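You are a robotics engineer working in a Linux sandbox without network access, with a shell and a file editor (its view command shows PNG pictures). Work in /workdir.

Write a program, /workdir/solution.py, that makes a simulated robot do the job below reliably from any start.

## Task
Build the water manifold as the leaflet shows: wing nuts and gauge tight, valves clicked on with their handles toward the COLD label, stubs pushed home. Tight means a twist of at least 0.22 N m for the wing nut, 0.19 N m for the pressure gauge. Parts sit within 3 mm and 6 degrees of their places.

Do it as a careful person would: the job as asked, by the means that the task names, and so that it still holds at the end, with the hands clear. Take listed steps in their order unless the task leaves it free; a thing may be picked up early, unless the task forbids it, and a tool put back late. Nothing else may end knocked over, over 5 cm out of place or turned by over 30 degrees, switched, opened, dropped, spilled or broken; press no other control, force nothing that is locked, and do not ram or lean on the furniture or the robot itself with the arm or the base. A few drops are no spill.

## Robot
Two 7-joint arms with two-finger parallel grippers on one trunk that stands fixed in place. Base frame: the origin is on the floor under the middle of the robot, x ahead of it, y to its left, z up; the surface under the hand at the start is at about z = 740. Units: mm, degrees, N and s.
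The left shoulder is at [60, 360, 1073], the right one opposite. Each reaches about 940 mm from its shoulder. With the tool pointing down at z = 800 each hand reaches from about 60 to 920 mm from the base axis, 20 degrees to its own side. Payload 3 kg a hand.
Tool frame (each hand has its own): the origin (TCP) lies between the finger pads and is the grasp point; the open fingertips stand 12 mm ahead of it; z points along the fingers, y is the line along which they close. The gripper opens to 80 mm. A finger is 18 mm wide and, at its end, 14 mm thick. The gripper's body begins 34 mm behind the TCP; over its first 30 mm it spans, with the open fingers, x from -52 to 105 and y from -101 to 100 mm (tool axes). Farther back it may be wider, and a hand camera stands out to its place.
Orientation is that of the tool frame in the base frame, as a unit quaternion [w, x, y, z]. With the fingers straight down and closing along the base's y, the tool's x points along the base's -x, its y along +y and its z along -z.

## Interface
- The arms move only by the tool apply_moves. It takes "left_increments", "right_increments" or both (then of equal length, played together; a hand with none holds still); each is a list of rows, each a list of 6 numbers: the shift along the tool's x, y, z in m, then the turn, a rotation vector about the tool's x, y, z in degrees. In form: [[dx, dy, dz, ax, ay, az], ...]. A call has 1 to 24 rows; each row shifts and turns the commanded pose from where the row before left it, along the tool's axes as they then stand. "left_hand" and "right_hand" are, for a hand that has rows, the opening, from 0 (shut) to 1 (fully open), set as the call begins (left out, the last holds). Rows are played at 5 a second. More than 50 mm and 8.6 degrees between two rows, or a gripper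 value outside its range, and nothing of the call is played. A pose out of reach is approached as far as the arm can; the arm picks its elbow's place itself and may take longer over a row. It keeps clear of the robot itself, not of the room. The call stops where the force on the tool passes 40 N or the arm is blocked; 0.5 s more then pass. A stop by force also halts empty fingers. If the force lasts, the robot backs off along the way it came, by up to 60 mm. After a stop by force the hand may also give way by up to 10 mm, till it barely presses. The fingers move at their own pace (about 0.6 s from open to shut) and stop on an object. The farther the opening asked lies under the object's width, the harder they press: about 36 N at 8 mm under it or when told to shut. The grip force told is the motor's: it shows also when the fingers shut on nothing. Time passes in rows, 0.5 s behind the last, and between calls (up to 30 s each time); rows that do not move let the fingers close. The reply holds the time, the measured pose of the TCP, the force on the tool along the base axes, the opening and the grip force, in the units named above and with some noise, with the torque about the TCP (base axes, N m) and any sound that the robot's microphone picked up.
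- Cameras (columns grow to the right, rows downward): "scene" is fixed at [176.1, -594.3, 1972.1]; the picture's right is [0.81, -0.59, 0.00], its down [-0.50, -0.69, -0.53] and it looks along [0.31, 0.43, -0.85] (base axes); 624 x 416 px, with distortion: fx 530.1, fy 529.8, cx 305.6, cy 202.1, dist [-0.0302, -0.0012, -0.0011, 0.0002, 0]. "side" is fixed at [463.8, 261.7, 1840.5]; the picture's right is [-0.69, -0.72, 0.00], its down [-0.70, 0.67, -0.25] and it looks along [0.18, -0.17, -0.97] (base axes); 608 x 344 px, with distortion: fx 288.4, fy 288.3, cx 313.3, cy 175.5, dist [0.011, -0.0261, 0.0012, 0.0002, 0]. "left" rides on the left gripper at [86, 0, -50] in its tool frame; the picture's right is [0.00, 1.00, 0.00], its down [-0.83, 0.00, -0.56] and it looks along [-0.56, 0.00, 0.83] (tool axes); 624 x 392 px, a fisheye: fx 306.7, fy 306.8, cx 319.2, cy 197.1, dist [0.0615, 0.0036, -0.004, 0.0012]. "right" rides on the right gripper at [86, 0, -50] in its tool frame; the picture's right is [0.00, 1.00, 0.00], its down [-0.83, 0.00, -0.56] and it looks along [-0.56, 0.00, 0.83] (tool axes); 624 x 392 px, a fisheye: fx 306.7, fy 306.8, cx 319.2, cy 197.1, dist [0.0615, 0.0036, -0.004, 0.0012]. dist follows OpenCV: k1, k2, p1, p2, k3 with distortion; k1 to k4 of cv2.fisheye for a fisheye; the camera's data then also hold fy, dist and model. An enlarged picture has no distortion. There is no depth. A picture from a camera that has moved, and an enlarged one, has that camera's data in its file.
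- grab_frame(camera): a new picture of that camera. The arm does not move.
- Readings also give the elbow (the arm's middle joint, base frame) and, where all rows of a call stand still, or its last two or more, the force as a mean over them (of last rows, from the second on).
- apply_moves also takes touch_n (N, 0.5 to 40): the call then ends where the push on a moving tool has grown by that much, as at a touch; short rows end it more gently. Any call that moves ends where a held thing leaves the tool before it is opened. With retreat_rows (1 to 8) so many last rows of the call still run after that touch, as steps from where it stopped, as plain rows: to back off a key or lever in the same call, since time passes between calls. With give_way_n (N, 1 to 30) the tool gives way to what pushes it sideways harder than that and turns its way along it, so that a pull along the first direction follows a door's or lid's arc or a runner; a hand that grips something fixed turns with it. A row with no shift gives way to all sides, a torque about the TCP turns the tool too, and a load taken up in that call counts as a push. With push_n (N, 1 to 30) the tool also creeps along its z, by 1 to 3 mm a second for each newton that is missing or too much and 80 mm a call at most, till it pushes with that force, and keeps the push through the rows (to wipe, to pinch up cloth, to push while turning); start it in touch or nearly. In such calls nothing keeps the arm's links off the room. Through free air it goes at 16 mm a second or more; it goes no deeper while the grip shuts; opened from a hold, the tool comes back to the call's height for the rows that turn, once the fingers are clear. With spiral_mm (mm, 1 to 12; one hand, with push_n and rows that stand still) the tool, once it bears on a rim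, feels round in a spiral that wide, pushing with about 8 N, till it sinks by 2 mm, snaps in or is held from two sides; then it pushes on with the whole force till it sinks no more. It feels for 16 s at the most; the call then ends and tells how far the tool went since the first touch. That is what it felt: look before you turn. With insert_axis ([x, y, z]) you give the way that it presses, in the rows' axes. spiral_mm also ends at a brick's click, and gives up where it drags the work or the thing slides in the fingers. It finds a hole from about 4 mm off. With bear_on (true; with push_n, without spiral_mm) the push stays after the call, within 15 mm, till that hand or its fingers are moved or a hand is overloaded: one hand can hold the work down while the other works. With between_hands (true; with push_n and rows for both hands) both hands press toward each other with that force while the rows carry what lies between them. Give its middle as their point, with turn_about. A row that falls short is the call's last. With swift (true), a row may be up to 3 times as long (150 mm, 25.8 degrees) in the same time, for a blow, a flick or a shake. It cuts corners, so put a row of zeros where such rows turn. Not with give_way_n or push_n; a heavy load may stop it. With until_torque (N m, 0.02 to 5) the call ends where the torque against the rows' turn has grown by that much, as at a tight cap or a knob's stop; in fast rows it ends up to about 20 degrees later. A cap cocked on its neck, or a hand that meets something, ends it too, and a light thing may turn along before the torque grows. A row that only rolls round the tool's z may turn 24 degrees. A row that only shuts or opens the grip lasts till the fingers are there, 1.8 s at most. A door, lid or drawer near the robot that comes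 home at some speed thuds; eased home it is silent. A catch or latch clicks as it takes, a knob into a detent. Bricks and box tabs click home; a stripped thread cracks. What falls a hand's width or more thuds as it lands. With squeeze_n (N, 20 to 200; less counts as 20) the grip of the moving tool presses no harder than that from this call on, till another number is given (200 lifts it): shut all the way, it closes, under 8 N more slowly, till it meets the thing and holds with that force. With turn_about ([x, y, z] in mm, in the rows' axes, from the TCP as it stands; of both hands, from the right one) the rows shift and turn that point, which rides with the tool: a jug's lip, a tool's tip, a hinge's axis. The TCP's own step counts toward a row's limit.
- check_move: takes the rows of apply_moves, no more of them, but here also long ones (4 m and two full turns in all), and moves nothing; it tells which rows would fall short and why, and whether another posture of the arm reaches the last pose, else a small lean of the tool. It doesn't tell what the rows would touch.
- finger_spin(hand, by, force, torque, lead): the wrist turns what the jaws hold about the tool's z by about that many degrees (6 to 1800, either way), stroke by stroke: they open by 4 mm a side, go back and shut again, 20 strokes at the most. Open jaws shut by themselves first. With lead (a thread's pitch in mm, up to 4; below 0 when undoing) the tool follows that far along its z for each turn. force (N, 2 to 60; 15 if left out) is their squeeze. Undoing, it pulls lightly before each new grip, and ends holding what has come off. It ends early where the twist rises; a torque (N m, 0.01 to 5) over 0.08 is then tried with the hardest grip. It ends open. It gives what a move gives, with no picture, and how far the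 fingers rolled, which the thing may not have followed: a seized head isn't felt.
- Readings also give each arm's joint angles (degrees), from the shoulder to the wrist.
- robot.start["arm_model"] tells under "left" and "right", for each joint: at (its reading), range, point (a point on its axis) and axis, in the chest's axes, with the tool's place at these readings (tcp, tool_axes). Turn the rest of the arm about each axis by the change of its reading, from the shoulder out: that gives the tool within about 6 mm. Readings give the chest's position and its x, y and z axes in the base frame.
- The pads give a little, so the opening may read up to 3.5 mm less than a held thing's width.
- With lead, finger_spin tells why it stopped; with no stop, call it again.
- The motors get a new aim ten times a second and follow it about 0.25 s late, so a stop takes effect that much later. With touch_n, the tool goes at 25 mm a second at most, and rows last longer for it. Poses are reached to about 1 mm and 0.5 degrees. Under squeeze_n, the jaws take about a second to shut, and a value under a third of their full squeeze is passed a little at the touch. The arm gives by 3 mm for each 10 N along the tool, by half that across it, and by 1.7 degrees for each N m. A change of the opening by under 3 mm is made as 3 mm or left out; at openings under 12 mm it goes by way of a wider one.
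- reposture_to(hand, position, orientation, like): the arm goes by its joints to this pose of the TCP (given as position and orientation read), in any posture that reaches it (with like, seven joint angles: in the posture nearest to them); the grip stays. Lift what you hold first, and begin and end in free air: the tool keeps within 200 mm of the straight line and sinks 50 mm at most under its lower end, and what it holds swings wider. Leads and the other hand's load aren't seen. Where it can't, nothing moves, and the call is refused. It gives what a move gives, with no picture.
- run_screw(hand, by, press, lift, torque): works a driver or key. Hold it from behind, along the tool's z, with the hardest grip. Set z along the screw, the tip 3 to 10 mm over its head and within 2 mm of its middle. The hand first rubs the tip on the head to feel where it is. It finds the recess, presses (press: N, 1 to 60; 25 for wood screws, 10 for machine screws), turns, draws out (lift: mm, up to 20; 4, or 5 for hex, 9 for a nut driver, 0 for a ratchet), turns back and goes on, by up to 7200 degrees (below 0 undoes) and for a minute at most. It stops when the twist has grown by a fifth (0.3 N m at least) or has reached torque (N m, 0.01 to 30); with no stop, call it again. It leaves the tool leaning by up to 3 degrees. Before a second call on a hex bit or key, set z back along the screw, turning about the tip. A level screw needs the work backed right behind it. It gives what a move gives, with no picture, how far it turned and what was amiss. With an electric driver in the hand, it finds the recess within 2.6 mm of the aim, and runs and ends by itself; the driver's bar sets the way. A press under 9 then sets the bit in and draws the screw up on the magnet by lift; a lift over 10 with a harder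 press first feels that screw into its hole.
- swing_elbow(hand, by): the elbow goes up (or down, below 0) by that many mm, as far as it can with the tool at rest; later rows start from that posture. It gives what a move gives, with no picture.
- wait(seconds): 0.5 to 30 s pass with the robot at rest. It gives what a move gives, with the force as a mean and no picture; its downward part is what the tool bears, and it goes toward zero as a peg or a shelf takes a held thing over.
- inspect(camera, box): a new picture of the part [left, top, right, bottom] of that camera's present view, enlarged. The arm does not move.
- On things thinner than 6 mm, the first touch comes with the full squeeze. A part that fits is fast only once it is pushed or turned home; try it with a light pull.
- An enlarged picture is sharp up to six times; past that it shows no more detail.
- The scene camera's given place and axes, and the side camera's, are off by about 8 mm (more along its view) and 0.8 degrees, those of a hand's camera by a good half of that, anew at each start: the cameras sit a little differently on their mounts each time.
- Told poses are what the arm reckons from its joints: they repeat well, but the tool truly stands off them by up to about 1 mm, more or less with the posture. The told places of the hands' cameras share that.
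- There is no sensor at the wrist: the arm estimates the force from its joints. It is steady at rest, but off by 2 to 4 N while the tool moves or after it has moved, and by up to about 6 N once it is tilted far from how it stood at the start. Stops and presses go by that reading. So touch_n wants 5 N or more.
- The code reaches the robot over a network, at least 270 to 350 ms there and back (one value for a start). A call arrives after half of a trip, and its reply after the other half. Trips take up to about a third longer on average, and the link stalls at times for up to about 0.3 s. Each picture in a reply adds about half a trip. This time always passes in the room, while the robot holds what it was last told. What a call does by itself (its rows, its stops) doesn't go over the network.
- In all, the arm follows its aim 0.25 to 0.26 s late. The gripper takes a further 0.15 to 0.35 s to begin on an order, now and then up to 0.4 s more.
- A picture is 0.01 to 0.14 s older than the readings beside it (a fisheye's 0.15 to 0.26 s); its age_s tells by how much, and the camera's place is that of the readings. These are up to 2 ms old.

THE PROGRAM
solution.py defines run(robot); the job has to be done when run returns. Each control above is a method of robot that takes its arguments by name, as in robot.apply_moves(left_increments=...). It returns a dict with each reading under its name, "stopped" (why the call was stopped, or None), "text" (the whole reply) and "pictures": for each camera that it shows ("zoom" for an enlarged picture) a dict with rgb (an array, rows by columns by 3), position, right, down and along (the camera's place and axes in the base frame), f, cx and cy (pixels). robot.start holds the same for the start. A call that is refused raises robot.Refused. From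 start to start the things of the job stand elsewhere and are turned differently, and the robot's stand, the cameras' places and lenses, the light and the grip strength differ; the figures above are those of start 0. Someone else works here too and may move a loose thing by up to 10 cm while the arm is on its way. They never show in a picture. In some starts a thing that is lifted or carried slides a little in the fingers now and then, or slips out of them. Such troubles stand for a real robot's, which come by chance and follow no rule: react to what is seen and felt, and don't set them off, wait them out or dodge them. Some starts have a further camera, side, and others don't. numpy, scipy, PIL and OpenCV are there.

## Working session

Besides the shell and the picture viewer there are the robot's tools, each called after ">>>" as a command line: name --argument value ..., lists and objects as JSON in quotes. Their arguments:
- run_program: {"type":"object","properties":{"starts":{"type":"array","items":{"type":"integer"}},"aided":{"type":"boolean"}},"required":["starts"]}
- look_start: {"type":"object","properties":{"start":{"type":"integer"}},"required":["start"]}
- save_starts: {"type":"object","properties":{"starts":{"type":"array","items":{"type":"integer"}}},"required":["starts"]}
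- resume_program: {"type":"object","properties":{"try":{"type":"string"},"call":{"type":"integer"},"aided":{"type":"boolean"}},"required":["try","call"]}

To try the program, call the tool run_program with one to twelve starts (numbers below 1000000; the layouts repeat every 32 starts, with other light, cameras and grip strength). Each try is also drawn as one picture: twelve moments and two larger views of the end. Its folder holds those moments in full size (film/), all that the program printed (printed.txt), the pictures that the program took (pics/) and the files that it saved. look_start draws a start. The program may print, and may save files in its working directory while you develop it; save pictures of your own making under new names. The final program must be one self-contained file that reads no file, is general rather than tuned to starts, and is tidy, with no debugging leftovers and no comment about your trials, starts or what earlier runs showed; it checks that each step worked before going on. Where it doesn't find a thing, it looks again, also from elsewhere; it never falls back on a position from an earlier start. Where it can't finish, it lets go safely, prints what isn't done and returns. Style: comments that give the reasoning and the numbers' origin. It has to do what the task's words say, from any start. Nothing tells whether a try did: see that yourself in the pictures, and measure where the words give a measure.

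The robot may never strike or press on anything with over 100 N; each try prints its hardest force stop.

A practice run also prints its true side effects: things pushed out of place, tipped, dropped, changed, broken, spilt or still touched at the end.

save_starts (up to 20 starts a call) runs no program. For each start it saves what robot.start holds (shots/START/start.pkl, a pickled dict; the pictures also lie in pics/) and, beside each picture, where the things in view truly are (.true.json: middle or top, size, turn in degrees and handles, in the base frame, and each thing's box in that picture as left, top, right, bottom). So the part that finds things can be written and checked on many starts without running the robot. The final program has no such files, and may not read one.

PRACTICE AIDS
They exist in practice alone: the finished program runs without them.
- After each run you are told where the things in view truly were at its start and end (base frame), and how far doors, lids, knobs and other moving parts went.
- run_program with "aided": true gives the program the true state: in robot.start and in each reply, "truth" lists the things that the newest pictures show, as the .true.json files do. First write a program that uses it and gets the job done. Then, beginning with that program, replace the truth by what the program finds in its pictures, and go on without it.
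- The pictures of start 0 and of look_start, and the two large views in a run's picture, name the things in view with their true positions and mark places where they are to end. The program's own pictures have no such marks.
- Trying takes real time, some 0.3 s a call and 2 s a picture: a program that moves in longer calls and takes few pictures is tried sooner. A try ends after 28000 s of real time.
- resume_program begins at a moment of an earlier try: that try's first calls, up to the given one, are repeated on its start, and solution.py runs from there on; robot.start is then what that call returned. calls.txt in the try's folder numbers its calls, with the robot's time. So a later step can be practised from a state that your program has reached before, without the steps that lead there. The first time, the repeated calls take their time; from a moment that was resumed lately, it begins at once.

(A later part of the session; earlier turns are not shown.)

```bash
cd /workdir && cat src/i_plan.py
```

```text
# ---------------------------------------------------------------------------------------------
# Room to move. The hand comes to everything from straight above, so a map of heights is enough.
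# ---------------------------------------------------------------------------------------------

def lattice(corners, spacing):
    """Points on the faces of a box."""
    low, high = corners.min(0), corners.max(0)
    axes = [np.linspace(a, b, int(np.ceil((b - a) / spacing)) + 1) for a, b in zip(low, high)]
    points = np.array(list(itertools.product(*axes)))
    return points[((points == low) | (points == high)).any(1)]


@functools.cache
def finger_points(opening):
    return np.vstack([lattice(corners, 5 if corners[:, 2].max() > 0 else 10)
                      for corners in finger_corners(opening)])


# The gripper's body, its plug, its camera with the stalk, and the last link, as the pictures show them.
BODY = np.vstack([lattice(box(20, 102, (-64, -34)), 15), lattice(box(31, 102, (-100, -64)), 26),
                  lattice(box((-52, -30), 16, (-83, -48)), 20), lattice(box((80, 106), 14, (-78, -49)), 15),
                  lattice(box((30, 80), 10, (-100, -70)), 25), lathe((48, -112), (50, -150), sides=12)])
BODY_CORNERS = np.vstack([lattice(box(20, 102, (-34, -34)), 52), box(31, 102, (-100, -100))[::2],
                          [[106, 0, -49], [-52, 0, -48]]])


class Relief:
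    """The height of things over the bench on a 2 mm grid."""
    STEP, LOW, SIZE = 2, np.array([150, -850]), np.array([600, 848])

    def __init__(self, things, under=None):
        heights = np.full(self.SIZE, TABLE, np.float32) if under is None else under.grown[0].copy()
        for thing in things:
            for hull in thing.shape.hulls:
                self._raise(heights, hull, thing.T)
        self.grown = {0: heights}

    def _raise(self, heights, hull, T):
        corners = apply(T, hull.points)
        (i, j), (k, m) = self.cells(corners.min(0)), self.cells(corners.max(0)) + 1
        x, y = np.meshgrid(np.arange(i, k), np.arange(j, m), indexing='ij')
        planes = np.unique(hull.equations.round(4), axis=0) @ inv(T)
        # Along each vertical, the piece lies under all its upper faces and over all its lower ones.
        room = -(np.stack([x, y], -1) * self.STEP + self.LOW) @ planes[:, :2].T - planes[:, 3] + 0.3
        bound = room / np.where(np.abs(planes[:, 2]) < 1e-4, 1e-4, planes[:, 2])
        upper = planes[:, 2] > -1e-4
        top, bottom = bound[..., upper].min(-1), bound[..., ~upper].max(-1)
        heights[i:k, j:m] = np.maximum(heights[i:k, j:m], np.where(top >= bottom, top, 0))

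    def cells(self, points):
        return np.clip((points[..., :2] - self.LOW) / self.STEP, 0, self.SIZE - 1).round().astype(int)

    def height(self, points, margin):
        """The greatest height within margin mm of the points."""
        if margin not in self.grown:
            shape = cv2.MORPH_ELLIPSE if margin < 20 else cv2.MORPH_RECT
            disc = cv2.getStructuringElement(shape, (2 * margin // self.STEP + 1,) * 2)
            self.grown[margin] = cv2.dilate(self.grown[0], disc)
        cells = self.cells(points)
        return self.grown[margin][cells[..., 0], cells[..., 1]]

    def above(self, points, margin):
        """By how much the lowest of each set of points clears it."""
        return (points[..., 2] - self.height(points, margin)).min(-1)

    def balls_above(self, middles):
        """The same for balls as thick as the arm's links, 55 mm in radius."""
        cells = self.cells(middles) // 4
        return (middles[..., 2] - self._ball_floor[cells[..., 0], cells[..., 1]]).min(-1)

    def _ball_floor(self):
        squares = 55 ** 2 - np.add.outer(*[(4 * self.STEP * np.arange(-6, 7)) ** 2] * 2)
        coarse = cv2.dilate(self.grown[0], np.ones((7, 7)))[2::4, 2::4]
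        return grey_dilation(coarse, footprint=squares > 0, structure=np.sqrt(np.abs(squares)))


# ---------------------------------------------------------------------------------------------
# Choosing how to hold a thing, and where to take it
# ---------------------------------------------------------------------------------------------

HOME = shift(600, 0, TABLE)


class Holds:
    """Ways to hold one thing: the tool's poses in the room and in the thing's frame, the widths
    between the fingers, how far they open for it, and the costs."""

    def __init__(self, picks, tools, widths, openings, costs):
        self.picks, self.tools, self.widths, self.openings, self.costs = picks, tools, widths, openings, costs

    def __getitem__(self, index):
        return Holds(*(values[index] for values in vars(self).values()))

    def __len__(self):
        return len(self.costs)

    def charged(self, costs):
        """With these costs added, the cheapest first, and without the impossible ones."""
        costs = self.costs + costs
        order = np.argsort(costs, kind='stable')[:np.isfinite(costs).sum()]
        return Holds(self.picks, self.tools, self.widths, self.openings, costs)[order]

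    def unique(self):
        """Of the picks that leave the thing alike in the hand, the cheapest."""
        keys = (self.tools[:, :3] * [20, 20, 20, 0.5] + 0.3).round().reshape(-1, 12) + 0
        return self[np.sort(np.unique(keys, axis=0, return_index=True)[1])]

    def fitting(self, kind, T, lean, slip=0):
        """Those with which the thing can be put down at T, were it alone on the bench. A push may
        make the pads slip, so the fingers can ask for some room below."""
        leans = lean_of(T @ self.tools)
        holds = self.charged(np.where(leans < lean, (leans / 35) ** 2, np.inf))
        return holds.charged(crowding(shift(z=-slip) @ T @ holds.tools, holds.openings, Relief([Thing(kind, T)])))


def finger_room(tools, openings, relief, margin=2):
    room = np.zeros(len(tools))
    for opening in np.unique(openings):
        chosen = np.broadcast_to(openings == opening, room.shape)
        room[chosen] = relief.above(apply(tools[chosen], finger_points(opening)), margin)
    return room


def crowding(tools, openings, relief):
    """The cost of poses for the lack of room about them; endless where the hand would touch."""
    body = apply(tools, BODY)
    fits = (finger_room(tools, openings, relief) > 0.9) & (relief.above(body, 6) > 3)
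    return np.where(fits, 2 * ramp(relief.above(body, 16), 20, 0), np.inf)


def holds_on(thing, around, slews=(0,)):
    """The holds that a thing offers where it lies, among the things of the relief around, with the
    fingers askew by these angles."""
    kind, relief = thing.kind, Relief([thing], around)
    picks, lies, values = [np.zeros((0, 4, 4))], [np.zeros((0, 4, 4))], []
    for pinch, slew in itertools.product(kind.pinches, slews):
        frame = thing.T @ pinch.frame
        upright = abs(frame[2, 2]) > 0.97
        swings = shift(*frame[:3, 3]) @ turn('z', [slew / 2, slew]) @ shift(*-frame[:3, 3])
        if slew and (not pinch.aligns or upright and pinch.sides is ROUND
                     or around.above(apply(swings @ thing.T, thing.shape.skin[:200]), 0).min() < -4):
            continue
        if pinch.sides is ROUND and not upright:
            frame = frame @ turn('z', heading(frame[2, :3]))        # so that one way to close is level
        frames = swings[1] @ frame @ turn('z', pinch.sides)
        poses = (frames[np.abs(frames[:, 2, 1]) < 0.45, None] @ turn('y', range(0, 360, 5))).reshape(-1, 4, 4)
        poses = poses[lean_of(poses) < MOST_LEAN]
        # Askew, the 18 mm wide fingers have to open further.
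        opening = min((pinch.opening + 18 * abs(np.sin(np.radians(slew)))) / np.cos(np.radians(slew)), 80)
        picks.append(poses)
        lies.append(np.broadcast_to(swings[1] @ thing.T, poses.shape))
        values += [(pinch.width, opening, pinch.cost + abs(slew) / 25)] * len(poses)
    picks, lies, (widths, openings, costs) = np.vstack(picks), np.vstack(lies), np.reshape(values, (-1, 3)).T
    # To clear what lies below, the hand may stay higher as long as the pads still cover the pinch.
    lift = np.maximum(2 - finger_room(picks, openings, relief), 0)
    covered = (lift * np.abs(picks[:, 2, 0]) < 6.5) & (lift * -picks[:, 2, 2] < 9)
    picks = shift(z=lift) @ picks
    holds = Holds(picks, inv(lies) @ picks, widths, openings, costs + lift / 6)[covered]
    # An upright hand is liked best, with level jaws and with room beside the fingers.
    awkward = (lean_of(holds.picks) / 40) ** 2 + 8 * np.abs(holds.picks[:, 2, 1])
    holds = holds.charged(crowding(holds.picks, holds.openings, relief) + awkward
                          + (finger_room(holds.picks, holds.openings, around, 6) < 0))
    if kind.round:
        holds.tools = turn('z', 90 - heading(holds.tools[:, :3, 1])) @ holds.tools
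    k, swap = np.indices((len(holds), len(kind.swaps))).reshape(2, -1)
    holds = holds[k]
    holds.tools = kind.swaps[swap] @ holds.tools
    return holds


def rough_holds(thing, around):
    """Holds that will do to shift a thing: the open fingers shut on whatever they get of it,
    or, less surely, the shut ones lean and bear on its middle with an edge."""
    leaning = lambda lean, x, z: shift(*thing.middle) @ turn('z', ROUND) @ turn('y', lean) @ DOWN @ shift(x, 0, z)
    picks, costs, openings = [], [], (70, 45, 25)
    for opening in openings:
        tools = np.vstack([leaning(lean, x, 0) for lean in range(-45, 46, 5) for x in (0, -7, 7, -14, 14)])
        # As low as the fingers can go, and still shut without catching anything else.
        room = np.min([finger_room(tools, narrower, around) for narrower in range(opening, 0, -20)], 0)
        tools = shift(z=2.5 - np.minimum(room, 15)) @ tools
        caught = (np.abs(apply(inv(tools) @ thing.T, thing.shape.skin[:200])) < [7, opening / 2, 9]).all(2).sum(1)
        picks.append(tools)
        costs.append(np.where(caught > 4, 4 - 4 * caught / (caught.max() + 1) + (70 - opening) / 25, np.inf)
                     + crowding(tools, opening, Relief([thing], around)))
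    shut = np.vstack([leaning(lean, 9 * np.sign(lean), -12) for lean in (25, -25, 12, -12, 40, -40)])
    picks.append(shift(z=-finger_room(shut, 0, Relief([thing]), 0)) @ shut)
    costs.append(6 + np.abs(lean_of(shut) - 25) / 10 + crowding(shift(z=2) @ picks[-1], 0, around))
    openings, picks = np.repeat([*openings, 0], [len(tools) for tools in picks]), np.vstack(picks)
    return Holds(picks, inv(thing.T) @ picks, openings, openings, np.concatenate(costs)).charged(0)


@functools.cache
def bare_holds(kind, rest):
    return holds_on(Thing(kind, HOME @ kind.rests[rest]), Relief([])).unique()


class Move:
    """One arm takes a thing at the pose pick, and brings it to end: into its seat, or else onto
    the bench, where it may roll."""

    def __init__(self, arm, thing, hold, end, seat, roll, cost):
        self.arm, self.thing, self.end, self.seat, self.roll, self.cost = arm, thing, end, seat, roll, cost
        self.pick, self.hold, self.width, self.opening = hold.picks, hold.tools, hold.widths, hold.openings


class Planner:
    """Plans for one thing, with all else staying as it is. Where no single move seats it, it is set
    down and taken anew; what each pose on the bench is worth is worked out backward from the seat."""
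    PAIRS = 20000       # of a hold and a pose, the most that are weighed at a time
    # How often it is set down, and how far askew the fingers may come at first; the surest way first.
    WAYS = [(0, [0]), (1, [0]), (2, [0]), (1, [25, -25, 50, -50]), (2, [25, -25, 50, -50])]

    def __init__(self, scene, arms, thing, seat=None):
        self.scene, self.arms, self.thing, self.kind, self.seat = scene, arms, thing, thing.kind, seat
        self.around = Relief(scene.without(thing))
        self.goal = scene.board.T @ seat.place if seat else thing.T
        self.worth = functools.cache(self._worth)

    def plan(self, ways=WAYS, step=np.eye(4)):
        """The first move of the best plan, in the first of these ways that will do; if asked, for
        the thing after a step along the bench."""
        for stops, slews in ways:
            holds, moves = holds_on(Thing(self.kind, step @ self.thing.T), self.around, slews), []
            holds = holds.charged(self.scene.distrust(holds.picks))
            for arm in self.arms:
                own = holds.charged(arm.reach.strain(holds.picks, self.around) + arm.way(arm.aim, holds.picks))
                moves += self.moves(arm, own.unique(), stops) if len(own) else []
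            if moves:
                return min(moves, key=lambda move: move.cost)

    def go_on(self, arm):
        """The same for the thing as the arm already holds it. With no seat, it is just put aside."""
        holds = Holds(arm.aim[None], arm.hold[None], *np.full((3, 1), arm.opening + PLAY))
        for stops in range(3):
            moves = self.moves(arm, holds, stops)
            if moves:
                return min(moves, key=lambda move: move.cost)

    def rough(self):
        """For each arm, its best rough holds."""
        holds, relief = rough_holds(self.thing, self.around), Relief([self.thing], self.around)
        holds = holds.charged(self.scene.distrust(holds.picks))
        return [(arm, holds.charged(arm.reach.strain(holds.picks, relief))[:60]) for arm in self.arms]

    def drag(self):
        """Where the thing cannot be taken as it lies: an arm, its pose and opening for drawing the
        thing along the bench, and a short step after which it can be taken."""
        thing = self.thing
        outline = apply(thing.T, thing.shape.skin[:150])
        # The ways that lead toward the middle of the bench come first.
        ways = sorted(turn('z', range(0, 360, 20))[:, :3, 0], key=lambda way: way @ (thing.middle - HOME[:3, 3]))
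        for length, way in itertools.product((60, 100, 30), ways):
            path, step = outline + np.linspace(10, length + 8, 12)[:, None, None] * way, shift(*length * way)
            if self.around.height(path, 2).max() > TABLE or not self.scene.bench(*path[-1].T[:2], 20).all():
                continue
            able = []
            for arm, holds in self.rough:
                ends = [shift(*share * length * way + UP) @ holds.picks for share in (0.33, 0.67, 1)]
                holds = holds.charged(np.max([arm.reach.strain(tools, self.around)
                                              + crowding(tools, holds.openings, self.around) for tools in ends], 0))
                able += [(holds.costs[0], arm, holds[0])] if len(holds) else []
            if able and self.plan(step=step):
                _, arm, hold = min(able, key=lambda option: option[0])
                return arm, thing, hold.picks, hold.openings, step

    def lift(self):
        """The same with no step, for lifting it out anyhow, so that it comes to lie otherwise."""
        able = [(arm, hold) for arm, holds in self.rough for hold in holds[holds.openings > 0][:1]]
        if able:
            arm, hold = min(able, key=lambda option: option[1].costs)
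            return arm, self.thing, hold.picks, hold.openings, None

    def moves(self, arm, holds, stops):
        """The best move to each way of putting the thing down, after a closer look at the room."""
        moves, seat = [], None if stops else self.seat
        for put, able, ends, costs in self.onward(arm, holds, stops):
            costs = costs + able.costs + arm.way(able.picks, ends[:, None] @ able.tools)
            e, k = np.unravel_index(np.argsort(costs, None)[:min(200, np.isfinite(costs).sum())], costs.shape)
            costs = costs[e, k] + crowding(ends[e] @ able.tools[k], able.openings[k], self.around)
            moves += [Move(arm, self.thing, able[k[i]], ends[e[i]], seat, put.roll, costs[i])
                      for i in np.argsort(costs)[:1] if np.isfinite(costs[i])]
        return moves

    def onward(self, arm, holds, stops):
        """Each way in which the held thing can be put down next, with the holds that allow it, the
        thing's poses there, and for each pair of these the cost from there to the end."""
        if not stops:
            return [(self.kind.puts[0], *self.into_seat(arm, holds))] if self.seat else []
        return [(put, *self.onto_bench(arm, holds, put, self.worth(put.rest, stops - 1))) for put in self.kind.puts]

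    def into_seat(self, arm, holds):
        seat, ends = self.seat, self.goal @ turn('z', self.seat.turns)
        holds = holds.fitting(self.kind, self.goal, seat.lean, seat.slip)[:self.PAIRS // 4 // len(ends)]
        tools = ends[:, None] @ holds.tools
        costs = arm.reach.strain(tools, self.around) + seat.blindness(self.scene.board, tools)
        able = np.isfinite(costs)
        tools, openings = tools[able], np.broadcast_to(holds.openings, able.shape)[able]
        # The camera has to see the place where the part goes in.
        mouth = apply(self.goal, [0, 0, seat.depth + 4])
        eyes = apply(shift(z=seat.depth + 10) @ tools, CAMERA[:3, 3])
        sight = mouth + np.linspace(0.25, 1, 20)[:, None] * (eyes[:, None] - mouth)
        costs[able] += (crowding(shift(z=-seat.slip) @ tools, openings, self.around)
                        + (finger_room(tools, openings, self.around, 6) < 0) + 2 * (self.around.above(sight, 6) < 0))
        return holds, ends, costs

    def onto_bench(self, arm, holds, put, worth):
        ends, able = self.places[0] @ HOME @ put.T, np.isfinite(worth)
        skin = self.kind.shape.skin[:80]
        able[able] = self.around.height(apply(ends[able], np.vstack([skin, apply(put.roll, skin)])), 30).max(1) <= TABLE
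        holds = holds[:len(holds) * able.any()].fitting(self.kind, HOME @ put.T, put.lean)
        holds = holds[:self.PAIRS // max(able.sum(), 1)]
        return holds, ends[able], put.cost + worth[able, None] + self.effort(arm, ends[able, None] @ holds.tools)

    def effort(self, arm, tools):
        """The arm's strain, with a rough look at the room for its hand."""
        costs = arm.reach.strain(tools, self.around)
        able = np.isfinite(costs)
        costs[able] += np.where(self.around.above(apply(tools[able], BODY_CORNERS), 26) > 0, 0, np.inf)
        return costs

    def taking(self, arm, holds):
        """For each of the places, the cost of the best of these holds on a thing that lies there."""
        places = self.places[0]
        costs = holds.costs + self.effort(arm, places[:, :, None] @ holds.picks)
        best = holds[costs.argmin(2).ravel()]
        room = crowding(places.reshape(-1, 4, 4) @ best.picks, best.openings, self.around)
        return costs.min(2) + room.reshape(places.shape[:2])

    def _worth(self, rest, stops):
        """For each of the places, the least cost of seating the thing from there."""
        detours = self.places[1]
        if not self.seat:
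            return detours
        worth = np.full(detours.shape, np.inf)
        for arm in self.arms:
            for _, holds, _, costs in self.onward(arm, bare_holds(self.kind, rest), stops):
                holds = holds.charged(costs.min(0, initial=np.inf))[:self.PAIRS // max(detours.size, 1)]
                if len(holds):
                    worth = np.minimum(worth, self.taking(arm, holds))
        if self.kind.round and abs(self.kind.rests[rest][2, 2]) > 0.99:
            worth[:] = worth.min(1, keepdims=True)
        return worth + detours

    def places(self):
        """Steps from HOME to bare places well apart from each other, in all turns; and what it costs
        to go by them."""
        points = np.array(list(itertools.product(range(380, 800, 15), range(-600, 601, 15), [TABLE])), float)
        points = points[self.scene.bench(*points.T[:2], 80) & (self.around.height(points, 50) <= TABLE)]
        # A roomy place is preferred, and one from which the thing has not had to be moved before.
        detour = ((norm((points - self.goal[:3, 3])[:, :2]) + norm((points - self.thing.middle)[:, :2])) / 500
                  + (self.around.height(points, 70) > TABLE)
                  + sum(2 * (norm((points - place)[:, :2]) < 40) for place in self.thing.places))
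        spots, left = [], detour.copy()
        while len(spots) < 12 and np.isfinite(left).any():
            spots.append(left.argmin())
            left[norm(points - points[spots[-1]]) < 60 + 5 * len(spots)] = np.inf
        places = pose(p=points[spots])[:, None] @ turn('z', range(0, 360, 20)) @ inv(HOME)
        return places, np.broadcast_to(detour[spots, None], places.shape[:2])
```

```bash
cd /workdir && cat src/h_arm.py src/z_dev.py; cat tools/fake.py; cat tools/all.sh tools/ps.sh; cat tools/chk.py
```

```text
# ---------------------------------------------------------------------------------------------
# One arm, its gripper and its camera
# ---------------------------------------------------------------------------------------------

def finger_corners(opening):
    """Both fingers as boxes in the tool frame: the tip and the thicker root."""
    h = opening / 2
    return [corners * [1, side, 1] for side in (1, -1)
            for corners in (box(9, (h, h + 14), (-5, 12)), box(10.5, (h + 1, h + 26), (-34, -5)))]


def rolls(degrees, stride=22.5, sink=0):
    """Rows that turn the tool about its own z, while it goes on along it by sink mm."""
    n = int(np.ceil(abs(degrees) / stride))
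    return [[0, 0, sink / n / 1000, 0, 0, degrees / n] for _ in range(n)]


class Arm:
    PARKED = [-10, -23, -18, 145, -8, 58, -23]      # the joints at the parking place, with the elbow up

    def __init__(self, robot, name):
        self.robot, self.name = robot, name
        self.reach = Reach(robot.start, name)
        self.lens = robot.start['pictures'][name]
        self.mount, self.wood = np.eye(4), None     # its camera's true place, and how it sees the bench
        self.park = shift(420, 560 * self.reach.side, 1050) @ DOWN
        self.load = self.hold = None                # the thing it holds, and the tool's pose in that thing
        self.clicked = False
        self.read(robot.start)
        self.aim = self.T                           # the commanded pose, from which rows start

    def read(self, reply):
        own = lambda key: np.array(reply[f'{self.name}_{key}'], float)
        self.T = pose(Rot.from_quat(np.roll(own('orientation'), -1)).as_matrix(), own('position'))
        self.opening, self.twist, self.joints = own('opening'), own('ft_torque')[2], own('joint angles')
        self.stopped = reply['stopped'] or 'out of reach' in reply['text']
        self.clicked |= any(sound in reply['text'] for sound in ('click', 'snap'))

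    def rows(self, path, stride=45, start=None):
        """Rows through the poses of path; a pose given twice makes a pause."""
        rows, T = [], self.aim if start is None else start
        for goal in path:
            step = offset(T, goal)
            n = int(np.ceil(max(norm(step[:3]) / stride, np.degrees(norm(step[3:])) / 8.4, 1)))
            poses = nudge(T, np.arange(n + 1)[:, None] / n * step)
            local = offset(np.eye(4), inv(poses[:-1]) @ poses[1:])
            rows += np.c_[local[:, :3] / 1000, np.degrees(local[:, 3:])].tolist()
            T = goal
        return rows

    def play(self, rows, opening=None, **options):
        """Plays the rows; False if they were cut short."""
        if opening is not None:
            options[f'{self.name}_hand'] = float(np.clip(opening / 80, 0, 1))
        for i in range(0, len(rows), 24):
            self.read(self.robot.apply_moves(**{f'{self.name}_increments': rows[i:i + 24]}, **options))
            for row in np.array(rows[i:i + 24]):
                self.aim = self.aim @ nudge(np.eye(4), np.r_[1000 * row[:3], np.radians(row[3:])])
            if self.stopped or 'push_n' in options:
                self.aim = self.T
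            if self.stopped:
                return False
        return True

    def move(self, *path, stride=45, **options):
        return self.play(self.rows(path, stride), **options)

    def rest(self, rows=1, **options):
        return self.play([[0.0] * 6] * rows, **options)

    def descend(self, goal, gentle, touch=8, **options):
        """Lines up over goal and comes straight down to it, unless it touches something. The last
        gentle mm go at 10 mm/s, so that the late stop adds only a few newtons."""
        height = self.aim[2, 3] - goal[2, 3]
        over, near = shift(z=height) @ goal, shift(z=min(height, gentle)) @ goal
        rows = self.rows([self.aim] * ('opening' in options) + [over, near]) + self.rows([goal], 2, near)
        return self.play(rows, touch_n=touch, **options)

    def unwind(self):
        """At the parking place: undoes the sideways drift that the elbow gathers over many moves."""
        if np.abs(self.joints - self.PARKED).max() > 12:
            orientation = np.roll(Rot.from_matrix(self.park[:3, :3]).as_quat(), 1)
            with contextlib.suppress(self.robot.Refused):
                self.read(self.robot.reposture_to(hand=self.name, position=self.park[:3, 3].tolist(),
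                                                  orientation=orientation.tolist(), like=self.PARKED))
                self.aim = self.T

    def way(self, A, B):
        """The cost of travel between poses, about a third of the seconds that it takes."""
        roll = np.abs(self.reach.winding(B) - self.reach.winding(A))
        return norm(B[..., :3, 3] - A[..., :3, 3]) / 700 + roll / 130

    def line(self, A, B):
        """Poses from A to B. Roll and lean change evenly as seen from the shoulder, so that the
        joints stay between their values at the ends; the line bends only to keep off the shoulder."""
        ends = np.array([A, B])
        facing = lambda points: turn('z', self.reach.middle_roll(points))
        outward = lambda points: (points - self.reach.shoulder) * [1, 1, 0]
        own = inv(facing(ends[:, :3, 3])) @ ends
        values = np.c_[ends[:, :3, 3], offset(turn('z', roll_of(own)) @ DOWN, own)[:, 3:], roll_of(own)]
        nearest = min(480, *norm(outward(ends[:, :3, 3])))
        for n in range(1, 80):
            p, lean, roll = np.split(np.linspace(*values, n + 1), [3, 6], 1)
            p = p + unit(outward(p)) * np.maximum(nearest - norm(outward(p)), 0)[:, None]
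            poses = pose(p=p) @ facing(p) @ nudge(turn('z', roll[:, 0]) @ DOWN, np.c_[0 * p, lean])
            steps = offset(poses[:-1], poses[1:])
            if norm(steps[:, :3]).max() < 38 and np.degrees(norm(steps[:, 3:])).max() < 8.3:
                break
        return poses

    def picture(self, point=None, radius=1000):
        """An enlarged picture of a ball in the room, or else of all that the camera sees."""
        size = np.array(self.lens['rgb'].shape[1::-1])
        local = UP if point is None else apply(inv(self.T @ CAMERA), point)
        # In a fisheye, pixels go with angles. Below 52 px the enlargement shows nothing more.
        middle = unit(local[:2]) * np.radians(angle(local, UP)) * self.lens['f']
        half = np.clip(np.arctan(radius / norm(local)) * self.lens['f'], 52, size[1] / 2 - 2)
        middle = np.clip(middle + [self.lens['cx'], self.lens['cy']], half, size - half)
        frame = np.r_[middle - half, middle + half].astype(int).tolist()
        view = View(self.robot.inspect(camera=self.name, box=frame)['pictures']['zoom'], self)
        # The pose that comes with a picture is steadier than the readings.
        self.aim = view.tool
        return view


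# ---- development logging (not part of the final program) ----
import pickle,re,time,traceback,os
np.set_printoptions(precision=1,suppress=True,linewidth=200)
CAP_SETBACKS,CAP_T,RESUME=6,2400,None
KINDS={k.name:k for k in [BOARD,LEAFLET,RACK,STRAP,NUT,GAUGE,PEG_BOARD,STAND,*MANIFOLD.values(),*VALVE.values(),*STUB.values()]}
def six(A,B): return offset(A,B)*[1,1,1,57.3,57.3,57.3]
class Abort(BaseException): pass
class Proxy:
    def __init__(s,r):
        s.r,s.start,s.Refused,s.n,s.t,s.rec,s.f=r,r.start,r.Refused,0,r.start['t'],[],open('log.txt','w');s.job=None;s.cpu=time.process_time()
    def log(s,*a): print(*a,file=s.f,flush=True)
    def __getattr__(s,name):
        def call(**k):
            cpu=time.process_time()-s.cpu;s.n+=1
            if s.t>CAP_T: raise Abort('time')
            r=getattr(s.r,name)(**k);s.t=r.get('t',s.t)
            if name=='inspect':
                s.log('#%d cpu %.1f pic %s %s'%(s.n,cpu,k['camera'],k['box']));s.rec.append((s.n,name,k,dump(s.job)))
            else:
                h=k.get('hand') or ('left' if 'left_increments' in k else 'right');rows=np.array(k.get(h+'_increments',[[0]*6]))
                odd=[p[:260] for p in r['text'].split('\n') if not re.match(r'(left|right)_|chest|t:|stops so far',p)]
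                s.log(('#%d cpu %.1f t %.1f '+name*(name!='apply_moves')+'%s n%d d%.0f a%.0f')%(s.n,cpu,s.t,h[0],len(rows),1000*norm(rows[:,:3]).sum(),norm(rows[:,3:]).sum()),
                      {a.replace(h+'_',''):np.round(b,2).tolist() for a,b in k.items() if 'incr' not in a and a!='hand'} or '','p',np.array(r[h+'_position']),'F',np.array(r[h+'_wrist_force']),'Mz %.2f o %.1f'%(r[h+'_ft_torque'][2],r[h+'_opening']),
                      'q',np.round(r[h+'_joint angles']).astype(int).tolist(),*odd)
                s.rec.append((s.n,name,k,{a:b for a,b in r.items() if a!='pictures'}))
            s.cpu=time.process_time();return r
        return call
def dump(J):
    th=J.scene.things;ix=lambda t:th.index(t) if t in th else None
    return dict(things=[(t.kind.name,t.T,t.give) for t in th],seats=[(ix(x.thing),x.fast) for x in sum(J.steps,[])],surveys=J.surveys,
                arms=[(a.mount,a.wood,a.aim,ix(a.load),a.hold,a.opening) for a in J.arms],bench=J.scene.bench and [c.cell_contents for c in J.scene.bench.__closure__ or []])
def restore(J,d):
    th=J.scene.things=[Thing(KINDS[n],T,g) for n,T,g in d['things']];J.surveys=d['surveys']
    for x,(i,fast) in zip(sum(J.steps,[]),d['seats']):
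        x.fast=fast
        if i is not None: x.thing=th[i];J.scene.board.riders.append(th[i])
    for a,(a.mount,a.wood,a.aim,i,a.hold,a.opening) in zip(J.arms,d['arms']): a.load=None if i is None else th[i]
    if d['bench']:
        into,size=d['bench']
        J.scene.bench=lambda x,y,margin=0:(np.abs(apply(into,np.stack(np.broadcast_arrays(x,y,0),-1))[...,:2])<np.array(size)/2-margin).all(-1)
def run(robot):
    global refined
    if 'arm_model' not in robot.start or not robot.start.get('pictures',{}).get('left'):
        st=pickle.load(open(f'/workdir/runs/{RESUME[0]}/start.pkl','rb'));robot.start={**st,**robot.start,'pictures':st['pictures']}
    pickle.dump(robot.start,open('start.pkl','wb'))
    R=Proxy(robot);J=R.job=Job(R);states={};quiet=[0];count=[0];brief=[]
    if RESUME and R.t>0: restore(J,pickle.load(open(f'/workdir/runs/{RESUME[0]}/rec.pkl','rb'))[1][RESUME[1]]);R.n=RESUME[1]
    plain=refined
    def refined(thing,views,others,reaches):
        T=thing.T;r=plain(thing,views,others,reaches)
        if not quiet[0]: R.log('      fit %s %s q %.2f e %.2f'%(thing.kind.name,reaches,r[0],edge_score(thing,views,others) if thing.kind is BOARD else 0),six(T@shift(*thing.shape.middle),thing.T@shift(*thing.shape.middle)))
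        return r
    def name(a):
        if isinstance(a,Move): return '%s %s at %s lean %.0f/%.0f to %s %s cost %.1f'%(a.arm.name,a.thing.kind.name,a.thing.middle,lean_of(a.pick),lean_of(a.end@a.hold),a.end[:3,3],a.seat.name if a.seat else 'bench',a.cost)
        return getattr(a,'name','')
    def trace(m):
        f=getattr(J,m)
        def g(*a,**k):
            if m=='advance': states[R.n]=dump(J)
            R.log('==',m,'@%d t %.0f'%(R.n,R.t),*[name(x) for x in a]);quiet[0]+=m=='survey'
            if m in('insert','set_down','drag','swivel','tighten','press','survey'): brief.append('%s@%.0f'%(m[:3],R.t))
            try: return f(*a,**k)
            except Setback as e:
                if not hasattr(e,'seen'):
                    e.seen=1;count[0]+=1;R.log('!! SETBACK',e);print('at call %d t %.0f'%(R.n,R.t),end=' ')
                    if count[0]>CAP_SETBACKS: raise Abort(str(e))
                raise
            except Exception as e:
                if not hasattr(e,'seen'): e.seen=1;count[0]+=1;traceback.print_exc(file=R.f)
                raise
            finally:
                quiet[0]-=m=='survey'
                if m=='survey':
                    for t in J.scene.things: R.log('   ',t.kind.name,t.middle,'tilt %.0f'%angle(t.T[:3,2],UP))
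                    R.log('    missing',[k.name for k in J.scene.missing()],'mounts',[six(np.eye(4),x.mount) for x in J.arms])
        setattr(J,m,g)
    for m in('advance','survey','pick','carry','set_down','drag','swivel','insert','press','push','tighten','free_hand','see_loose','see_seated','see_load','line_up'):
        if hasattr(J,m): trace(m)
    try: experiment(J,R) if 'experiment' in globals() else J.run()
    except Abort as e: print('ABORT',e)
    except Exception: traceback.print_exc(file=R.f);print(traceback.format_exc()[-600:])
    pickle.dump((R.rec,states),open('rec.pkl','wb'))
    print('end t %.0f calls %d setbacks %d done %d/17'%(R.t,R.n,count[0],sum(x.done for x in sum(J.steps,[]))))
# offline fake robot: kinematic, crude contact, ray-cast pictures.  env: TROUBLE=seed, SURVEY=1, VERB=1, STEPS=a:b
__name__='x';exec(open('/workdir/tools/chk.py').read())
import traceback
exec(open('/workdir/tools/dls.py').read())
RGB=np.array([[205,178,138],[175,135,35],[195,42,40],[36,80,172],[30,30,32],[142,141,138],[0,0,0],[105,100,92]],np.float32)
LIGHT=unit(np.array([.3,.2,1.]))
_pl={}
def planes_of(h):
    if id(h) not in _pl: _pl[id(h)]=(h,np.unique(h.equations.round(5),axis=0))
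    return _pl[id(h)][1]
FH={}
def render(cam,f,cen,things,tool,opening,rng):
    N=624;u=(np.arange(N)[:,None]-cen)/f;D=(np.stack(np.broadcast_arrays(u[None,:,0],u[:,1:],1.),-1)@cam[:3,:3].T).astype(np.float32);o=cam[:3,3]
    Z=np.where(D[...,2]<0,(TABLE-o[2])/np.minimum(D[...,2],-1e-6),1e6).astype(np.float32);P=o+D*Z[...,None]
    on=(P[...,0]>290)&(P[...,0]<1200)&(np.abs(P[...,1])<680)
    im=np.where(on[...,None],RGB[0]*(1+.02*np.sin(P[...,1:2]/3+np.sin(P[...,:1]/40))),np.float32([150,148,145])).astype(np.float32)
    items=[(t.T,h,c) for t in things for h,(_,c) in zip(t.shape.hulls,t.shape.pieces)]
    k=round(float(opening),1)
    if k not in FH: FH[k]=[ConvexHull(c) for c in finger_corners(k)]
    items+=[(tool,h,BLACK if i%2==0 else GREY) for i,h in enumerate(FH[k])]
    ci=inv(cam)
    for T,h,c in items:
        L=apply(ci@T,h.points)
        if L[:,2].max()<5: continue
        if L[:,2].min()<5: a,b=np.zeros(2,int),np.full(2,N)
        else:
            uv=f*L[:,:2]/L[:,2:]+cen;a=np.clip(uv.min(0),0,N).astype(int);b=np.clip(uv.max(0)+2,0,N).astype(int)
        if (b<=a).any(): continue
        pl=(planes_of(h)@inv(T));s=(slice(a[1],b[1]),slice(a[0],b[0]));d=D[s].reshape(-1,3)
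        r=d@pl[:,:3].T.astype(np.float32);h0=(pl[:,:3]@o+pl[:,3]).astype(np.float32);r[np.abs(r)<1e-7]=1e-7;t=-h0/r
        en=np.where(r<0,t,-1);i=en.argmax(1);en=en[np.arange(len(i)),i];lv=np.where(r>0,t,1e7).min(1)
        hit=((en<lv)&(en>5)&(en<Z[s].ravel())).reshape(Z[s].shape)
        n=pl[i,:3].reshape(hit.shape+(3,))[hit];Z[s][hit]=en.reshape(hit.shape)[hit]
        im[s][hit]=RGB[c]*(.62+.38*np.maximum(n@LIGHT,-.3))[:,None]
    im=cv2.GaussianBlur(im,(0,0),.9)+rng.normal(0,1.5,im.shape)
    return np.clip(im,0,255).astype(np.uint8)
class Fake:
    class Refused(Exception): pass
    def __init__(s,n,trouble):
        s.start=pickle.load(open(f'/workdir/shots/{n}/start.pkl','rb'));s.things=load(n)[0];s.rng=np.random.default_rng(n+100*trouble);s.trouble=trouble
        for t in s.things:
            if t.kind.pinches and t.info[0] is False and levelled(t) is not None and abs(levelled(t)[2,3]-t.T[2,3])<1.5 and norm(offset(levelled(t),t.T)[3:])<.1: t.T=levelled(t)
        s.board=[t for t in s.things if t.kind is BOARD][0];s.seats=[x for st in leaflet() for x in st];s.t=0;s.calls=0;s.pics=0;s.events=[];s.order=[]
        s.h={}
        for h in('left','right'):
            a=types.SimpleNamespace(chain=Chain(s.start,h),T=pose(Rot.from_quat(np.roll(s.start[h+'_orientation'],-1)).as_matrix(),s.start[h+'_position']),open=80.,ask=80.,load=None,G=None,twist=0.,fixed=None)
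            a.C=a.T.copy();s.h[h]=a
        s.moved=0;s.drops=0;s.cpu=time.process_time()
    def ev(s,m):
        s.events.append(m)
        if VERB: print('   ! %.0f'%s.t,m)
    def reply(s,stopped=None,text=''):
        r={'stopped':stopped,'text':text,'t':s.t}
        for h,a in s.h.items():
            T=nudge(a.T,np.r_[s.rng.normal(0,.2,3),s.rng.normal(0,.002,3)])
            r.update({h+'_position':T[:3,3],h+'_orientation':np.roll(Rot.from_matrix(T[:3,:3]).as_quat(),1),h+'_opening':a.open,h+'_wrist_force':np.zeros(3),h+'_ft_torque':np.r_[0,0,a.twist+s.rng.normal(0,.02)],h+'_joint angles':np.array(Arm.PARKED)})
        s.cpu=time.process_time();return r
    def tick(s): s.t+=time.process_time()-s.cpu+.35;s.calls+=1
    def seat_of(s,t): return next((x for x in s.seats if x.thing is t),None)
    def aligned(s,t,T):
        for x in s.seats:
            if x.kind is t.kind and x.thing is None and (x.on is None or x.on.thing):
                G=x.nearest(s.board,T);m=offset(G,T)
                if norm(m[:2])<1.2 and np.degrees(norm(m[3:5]))<4 and abs(np.degrees(m[5]))<8 and m[2]<x.depth+6: return x,G,m[2]
    def contact(s,a,T):
        H=apply(T,np.vstack([BODY,finger_points(a.open)]))
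        if H[:,2].min()<TABLE-.3: return 'hand-table'
        L=None
        if a.load:
            LT=T@a.G;al=s.aligned(a.load,LT)
            if al:
                if al[2]<0: return 'seat'
            else:
                L=apply(LT,np.vstack([a.load.shape.skin[:500],a.load.shape.corners[::3]]))
                if L[:,2].min()<min(TABLE,a.low)-.2: return 'load-table'
        for t in s.things:
            if t is a.load or t is a.fixed: continue
            for P,w in((H,'hand'),(L,'load')):
                if P is None or (w=='load' and t in a.touching): continue
                P=P[norm(P-t.middle)<t.shape.radius]
                if len(P) and t.shape.distance(apply(inv(t.T),P)).min()<-.4: return w+'-'+t.kind.name
    def release(s,a,dropped=False):
        t=a.load;a.load=None;al=None if dropped else s.aligned(t,t.T)
        if al and al[2]<al[0].depth-1:
            x=al[0];t.T=al[1];x.thing=t;s.board.riders.append(t);s.order.append(x.name);x.fast=x.fast or getattr(t,'clicked',False);x.angle=0
            if not x.thread: s.ev('seated '+x.name) if VERB else None
            return
        low=apply(t.T,t.shape.corners)[:,2].min()-TABLE;T=Thing(t.kind,t.kind.grounded(t.T,TABLE));T=levelled(T)
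        if low<=4 and not dropped and t.kind.tips:
            sp=t.kind.righting(t.T);t.budge(np.r_[np.cross(sp,UP)*(t.middle[2]-TABLE),sp]);t.put(t.kind.grounded(t.T,TABLE));t.rolled=True
        elif low>4 or T is None or dropped:
            if not dropped: s.ev('FELL %s %.0f'%(t.kind.name,low))
            rest=t.kind.rests[s.rng.integers(len(t.kind.rests))];s.scatter(t,shift(*t.middle[:2],TABLE)@turn('z',s.rng.uniform(0,360))@rest,0)
        else:
            if np.degrees(norm(offset(T,t.T)[3:]))>6: s.ev('TIPPED %s %.0f'%(t.kind.name,np.degrees(norm(offset(T,t.T)[3:]))))
            t.T=T
    def scatter(s,t,T,lo):
        R=Relief([x for x in s.things if x is not t and x not in t.riders])
        for k in range(300):
            d=s.rng.uniform(lo,100 if lo else 30+k);b=s.rng.uniform(0,7);U=shift(d*np.cos(b),d*np.sin(b))@T;P=apply(U,t.shape.skin[:300])
            if R.height(P,10).max()<=TABLE and P[:,0].min()>320 and P[:,0].max()<900 and np.abs(P[:,1]).max()<620: t.put(U);return True
    def grip(s,a,ask):
        if ask>a.open+.5:
            a.fixed=a.load
            if a.load: s.release(a)
            a.twist=0;a.open=ask
            c=s.contact(a,a.T);a.fixed=None
            if c: s.ev('OPEN INTO '+c)
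            return
        if a.load or a.fixed: return
        for t in sorted(s.things,key=lambda t:norm(t.middle-a.T[:3,3])):
            if norm(t.middle-a.T[:3,3])>t.shape.radius+15 or not t.kind.pinches: continue
            def inpad(T):
                P=apply(inv(a.T)@T,np.vstack([t.shape.skin,t.shape.edge]));return P[(np.abs(P[:,0])<9)&(P[:,2]>-10)&(P[:,2]<12)&(np.abs(P[:,1])<a.open/2+1)]
            P=inpad(t.T)
            if len(P) and np.ptp(P[:,1])>ask:
                for _ in range(30*(not s.seat_of(t))):
                    c=a.T[:3,3];Ts=[shift(*c)@turn('z',d)@shift(*-c)@t.T for d in(4,-4,8,-8)];w=[np.ptp(inpad(T)[:,1]) for T in Ts]
                    if min(w)>np.ptp(P[:,1])-1.2: break
                    t.T=Ts[np.argmin(w)];P=inpad(t.T)
                a.open=np.ptp(P[:,1])-1.2;x=s.seat_of(t)
                if x and (x.thread and x.angle>0 or x.thread and abs(a.T[2,2])>.999 or x.push and x.fast): a.fixed=t;return
                if x: s.board.riders.remove(t);x.thing=None;s.ev('UNSEATED '+x.name)
                t.T=a.T@shift(y=-(P[:,1].max()+P[:,1].min())/2)@inv(a.T)@t.T;a.load=t;a.G=inv(a.T)@t.T;t.clicked=False
                P=apply(t.T,np.vstack([t.shape.skin[:500],t.shape.corners[::3]]));a.low=P[:,2].min();a.lifted=0
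                a.touching=[o for o in s.things if o is not t and o.shape.distance(apply(inv(o.T),P[::2])).min()<0 ];a.z0=a.T[2,3];return
        a.open=ask
    def apply_moves(s,left_increments=None,right_increments=None,left_hand=None,right_hand=None,touch_n=None,until_torque=None,push_n=None,spiral_mm=None,insert_axis=None):
        s.tick();h='left' if left_increments is not None else 'right';a=s.h[h];rows=np.array(left_increments if h=='left' else right_increments,float);ask=left_hand if h=='left' else right_hand
        assert 1<=len(rows)<=24 and np.isfinite(rows).all()
        for r in rows: assert norm(r[:3])<=.05 and (norm(r[3:])<=8.6 or(norm(r[3:5])==0 and abs(r[5])<=24)),r
        if ask is not None:
            if abs(ask*80-a.ask)>1 and not rows[0].any(): s.t+=.7
            a.ask=ask*80;s.grip(a,ask*80)
        s.t+=.5;text=''
        if spiral_mm:
            s.ev('spiral');s.t+=5
            for x in s.seats:
                if x.kind is a.load.kind and not x.thing:
                    m=offset(x.nearest(s.board,a.load.T),a.load.T)
                    if norm(m[:2])<4 and m[2]<x.depth+2: a.T=a.C=shift(*-m[:3])@a.T;a.load.T=a.T@a.G
            return s.reply()
        if push_n:
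            t=min((t for t in s.things if t.kind.pinches),key=lambda t:norm(t.middle-a.T[:3,3]));d=a.T[:3,:3]@rows[:,:3].sum(0)*1000;s.ev('(drag %s %.0f)'%(t.kind.name,norm(d)))
            t.T=shift(*.95*d[:2])@t.T@turn('z',-5);a.C=a.T=shift(*d)@a.T;return s.reply()
        Cs=[a.C]
        for r in rows: Cs.append(Cs[-1]@nudge(np.eye(4),np.r_[1000*r[:3],np.radians(r[3:])]))
        if rows.any():
            q,ok=a.chain.solve(np.array(Cs));res=np.degrees(np.minimum(q-a.chain.lo,a.chain.hi-q))
            if not ok.all() or np.abs(np.diff(q[:,6])).max()>1:
                i=np.argmin(ok);s.ev('REACH %s %s stretch %.0f q %s'%(h,Cs[i][:3,3].round(),a.chain.stretch(Cs[i]),np.degrees(q[i]).round()));return s.reply(text='out of reach')
            s.minres=min(getattr(s,'minres',99),res.min())
            if res.min()<8: i=res.min(1).argmin();s.ev('LIMIT %s %s q %s'%(h,Cs[i][:3,3].round(),np.degrees(q[i]).round()))
        if s.trouble and not a.load and not touch_n and norm(rows[:,:3].sum(0))>.15 and s.pics>10 and s.moved<2 and s.rng.random()<.12:
            t=min((t for t in s.things if (t.kind.pinches or t is s.board) and not s.seat_of(t) and t.kind not in STUB.values()),key=lambda t:norm(t.middle-Cs[-1][:3,3]))
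            if s.rng.random()<.25: t=s.board
            T=shift(*t.middle)@turn('z',s.rng.uniform(-20,20))@shift(*-t.middle)@t.T
            if levelled(t) is not None and t.info and abs(t.kind.grounded(t.T,TABLE)[2,3]-t.T[2,3])<3 and s.scatter(t,T,30): s.moved+=1;s.ev('(moved %s)'%t.kind.name)
        for i,(A,B) in enumerate(zip(Cs,Cs[1:])):
            st=offset(A,B);d=norm(st[:3]);s.t+=max(.2,d/25) if touch_n else .2
            if not st.any(): continue
            n=int(np.ceil(max(d/(.7 if touch_n and d<3 else 3 if touch_n else 20),1)))
            if a.fixed and abs(rows[i,5])>0:
                x=s.seat_of(a.fixed);full=x.thread.travel/x.thread.pitch*360;go=min(rows[i,5],full+30-x.angle);x.angle+=go
                a.fixed.T=shift(z=-(min(x.angle,full)-min(x.angle-go,full))/360*x.thread.pitch)@a.fixed.T@turn('z',-go)
                a.twist=a.twist+.06*rows[i,5] if x.angle>full else 0;x.fast=x.fast or a.twist>.25;a.C=a.T=B
                if until_torque and a.twist>until_torque: a.twist=.1;return s.reply('torque')
                continue
            for k in range(1,n+1):
                T=nudge(A,st*k/n);c=s.contact(a,T)
                if c:
                    a.C=a.T
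                    if not touch_n: s.ev('COLLISION %s %s'%(c,T[:3,3].round()))
                    elif c not in('seat','load-table') and touch_n<10: s.ev('touch '+c)
                    if c=='seat' and touch_n and touch_n>15 and not a.load.clicked: a.load.clicked=True;text='sound: a click'
                    if c.startswith('hand') and touch_n and touch_n>15:
                        for x in s.seats:
                            if x.thing and norm((x.thing.T-T)[:2,3])<5: x.fast=True
                    return s.reply('force',text)
                a.C=a.T=T
                if a.load:
                    a.load.T=T@a.G
                    if T[2,3]>a.z0+40: a.touching=[];a.low=TABLE
            if a.load and s.trouble and not touch_n and d>25 and apply(a.load.T,a.load.shape.corners)[:,2].min()>TABLE+60:
                u=s.rng.random()
                if u<.02:
                    a.G=shift(*a.T[2,:3]*-s.rng.uniform(1,4))@turn('y',s.rng.uniform(-8,8))@a.G;a.load.T=a.T@a.G;s.ev('(slid %s)'%a.load.kind.name)
                elif u<.027 and s.drops<2:
                    s.drops+=1;s.ev('(dropped %s)'%a.load.kind.name);s.release(a,True);a.open=a.ask;return s.reply('thing left')
        return s.reply(None,text)
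    def inspect(s,camera,box):
        s.tick();s.t+=.15;s.pics+=1;a=s.h[camera];L=s.start['pictures'][camera];b=np.array(box,float);assert b[0]>=0 and b[1]>=0 and b[2]<=624 and b[3]<=392,box
        m=np.tan((b.reshape(2,2)-[L['cx'],L['cy']])/L['f']);cam=a.T@CAMERA;f=624/(m[1]-m[0]).max();cen=311.5-f*m.mean(0)
        rgb=render(cam,f,cen,s.things,a.T,a.open,s.rng)
        if VERB: cv2.imwrite('/tmp/fp/%03d.png'%s.pics,rgb[...,::-1])
        s.cpu=time.process_time()
        return {'pictures':{'zoom':dict(rgb=rgb,position=cam[:3,3],right=cam[:3,0],down=cam[:3,1],along=cam[:3,2],f=f,cx=cen[0],cy=cen[1])}}
VERB=int(os.environ.get('VERB',0));os.makedirs('/tmp/fp',exist_ok=True)
def go(n):
    t0=time.time();R=Fake(n,int(os.environ.get('TROUBLE',0)));J=Job(R);log=[]
    if not os.environ.get('SURVEY'):
        J.scene.things=[Thing(t.kind,nudge(t.T,np.r_[R.rng.normal(0,.7,2),0,0,0,R.rng.normal(0,.01)])) for t in R.things];J.surveys=1;R.pics=10
        J.scene.bench=lambda x,y,m=0:(x>290+m)&(x<1200-m)&(np.abs(y)<680-m)
        for a in J.arms:
            a.wood=np.log(213/186),np.log(186/146);J.fly(a,a.park)
    pick=J.pick
    def logged(pl,m):
        m=pick(pl,m)
        if not m: return m
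        w='%s%s:%d/%d%s'%(m.arm.name[0],m.thing.kind.name.split()[-1][:3],lean_of(m.pick),lean_of(m.end@m.hold),'' if m.seat else '*');log.append(w)
        if VERB: print('%.0f'%R.t,w,'cost %.1f'%m.cost,'real %.0f'%(time.time()-t0))
        return m
    J.pick=logged
    try: J.run()
    except Exception: traceback.print_exc(file=sys.stdout)
    print(n,'OK' if all(x.done for x in R.seats) else 'FAIL','t %.0f calls %d pics %d real %.0f minres %.0f'%(R.t,R.calls,R.pics,time.time()-t0,R.minres),' '.join(log),[e for e in R.events if not e.startswith('seated')],flush=True)
for n in map(int,sys.argv[1:]): go(n)
#!/bin/bash
python3 $1 $(seq 1 2 31) > /tmp/odd.txt 2>&1 & python3 $1 $(seq 0 2 30) > /tmp/even.txt 2>&1; wait
cat /tmp/even.txt /tmp/odd.txt | sort -n | awk '{s="";for(i=9;i<=NF;i++) if($i~/[STVD]/) s=s" "$i; if($2=="OK") print $1,$2,$4,$6,$8,s; else print}' | cut -c1-230
exec(open('/workdir/tools/data.py').read())
KINDS={k.name:k for k in [BOARD,LEAFLET,RACK,STRAP,NUT,GAUGE,PEG_BOARD,STAND,*MANIFOLD.values(),*VALVE.values(),*STUB.values()]}
TN={'board':'manifold backboard','strap':'clamp strap','blue valve':'shutoff valve','red valve':'shutoff valve','blue stub':'pipe stub','red stub':'pipe stub'}
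def load(n):
    f,m,sl=pickle.load(open(f'/tmp/found{n}.pkl','rb'));out=[]
    for name,T,info in f: t=Thing(KINDS[name],T);t.info=info;out.append(t)
    return out,m,sl
def views(n):
    V=survey(n);_,m,sl=load(n);V[0].arm.mount,V[-1].arm.mount=m
    for v,s in zip(V,sl): v.slack=s
    return V
if __name__=='__main__':
  for n in range(32):
    th,_,_=load(n);tr=truth(n);msg=[]
    for t in th:
        c=[x for x in tr if x['name']==TN.get(t.kind.name,t.kind.name)];q=t.info[1] if t.info else 1
        tilt=angle(t.T[:3,2],UP);s=''
        if c:
            x=min(c,key=lambda x:norm(x['centre']-t.middle));d=norm(x['centre']-t.middle)
            dy=(heading(t.T[:3,0])-x['yaw']+180)%360-180
            if t.kind in(STRAP,NUT): dy=(dy+90)%180-90
            if t.kind.round or t.kind in VALVE.values(): dy=0
            if (d>3 and not(t.kind is NUT and d>40)) or (d<40 and (abs(tilt-x['tilt'])>7 or abs(dy)>12)): s=' d%.0f tilt%.0f/%d dy%.0f'%(d,tilt,x['tilt'],dy)
        if s or q<(.25 if t.kind is LEAFLET else .1 if t.kind is RACK else .36): msg.append('%s q%.2f%s'%(t.kind.name,q,s))
    print(n,len(th),'; '.join(msg))
```

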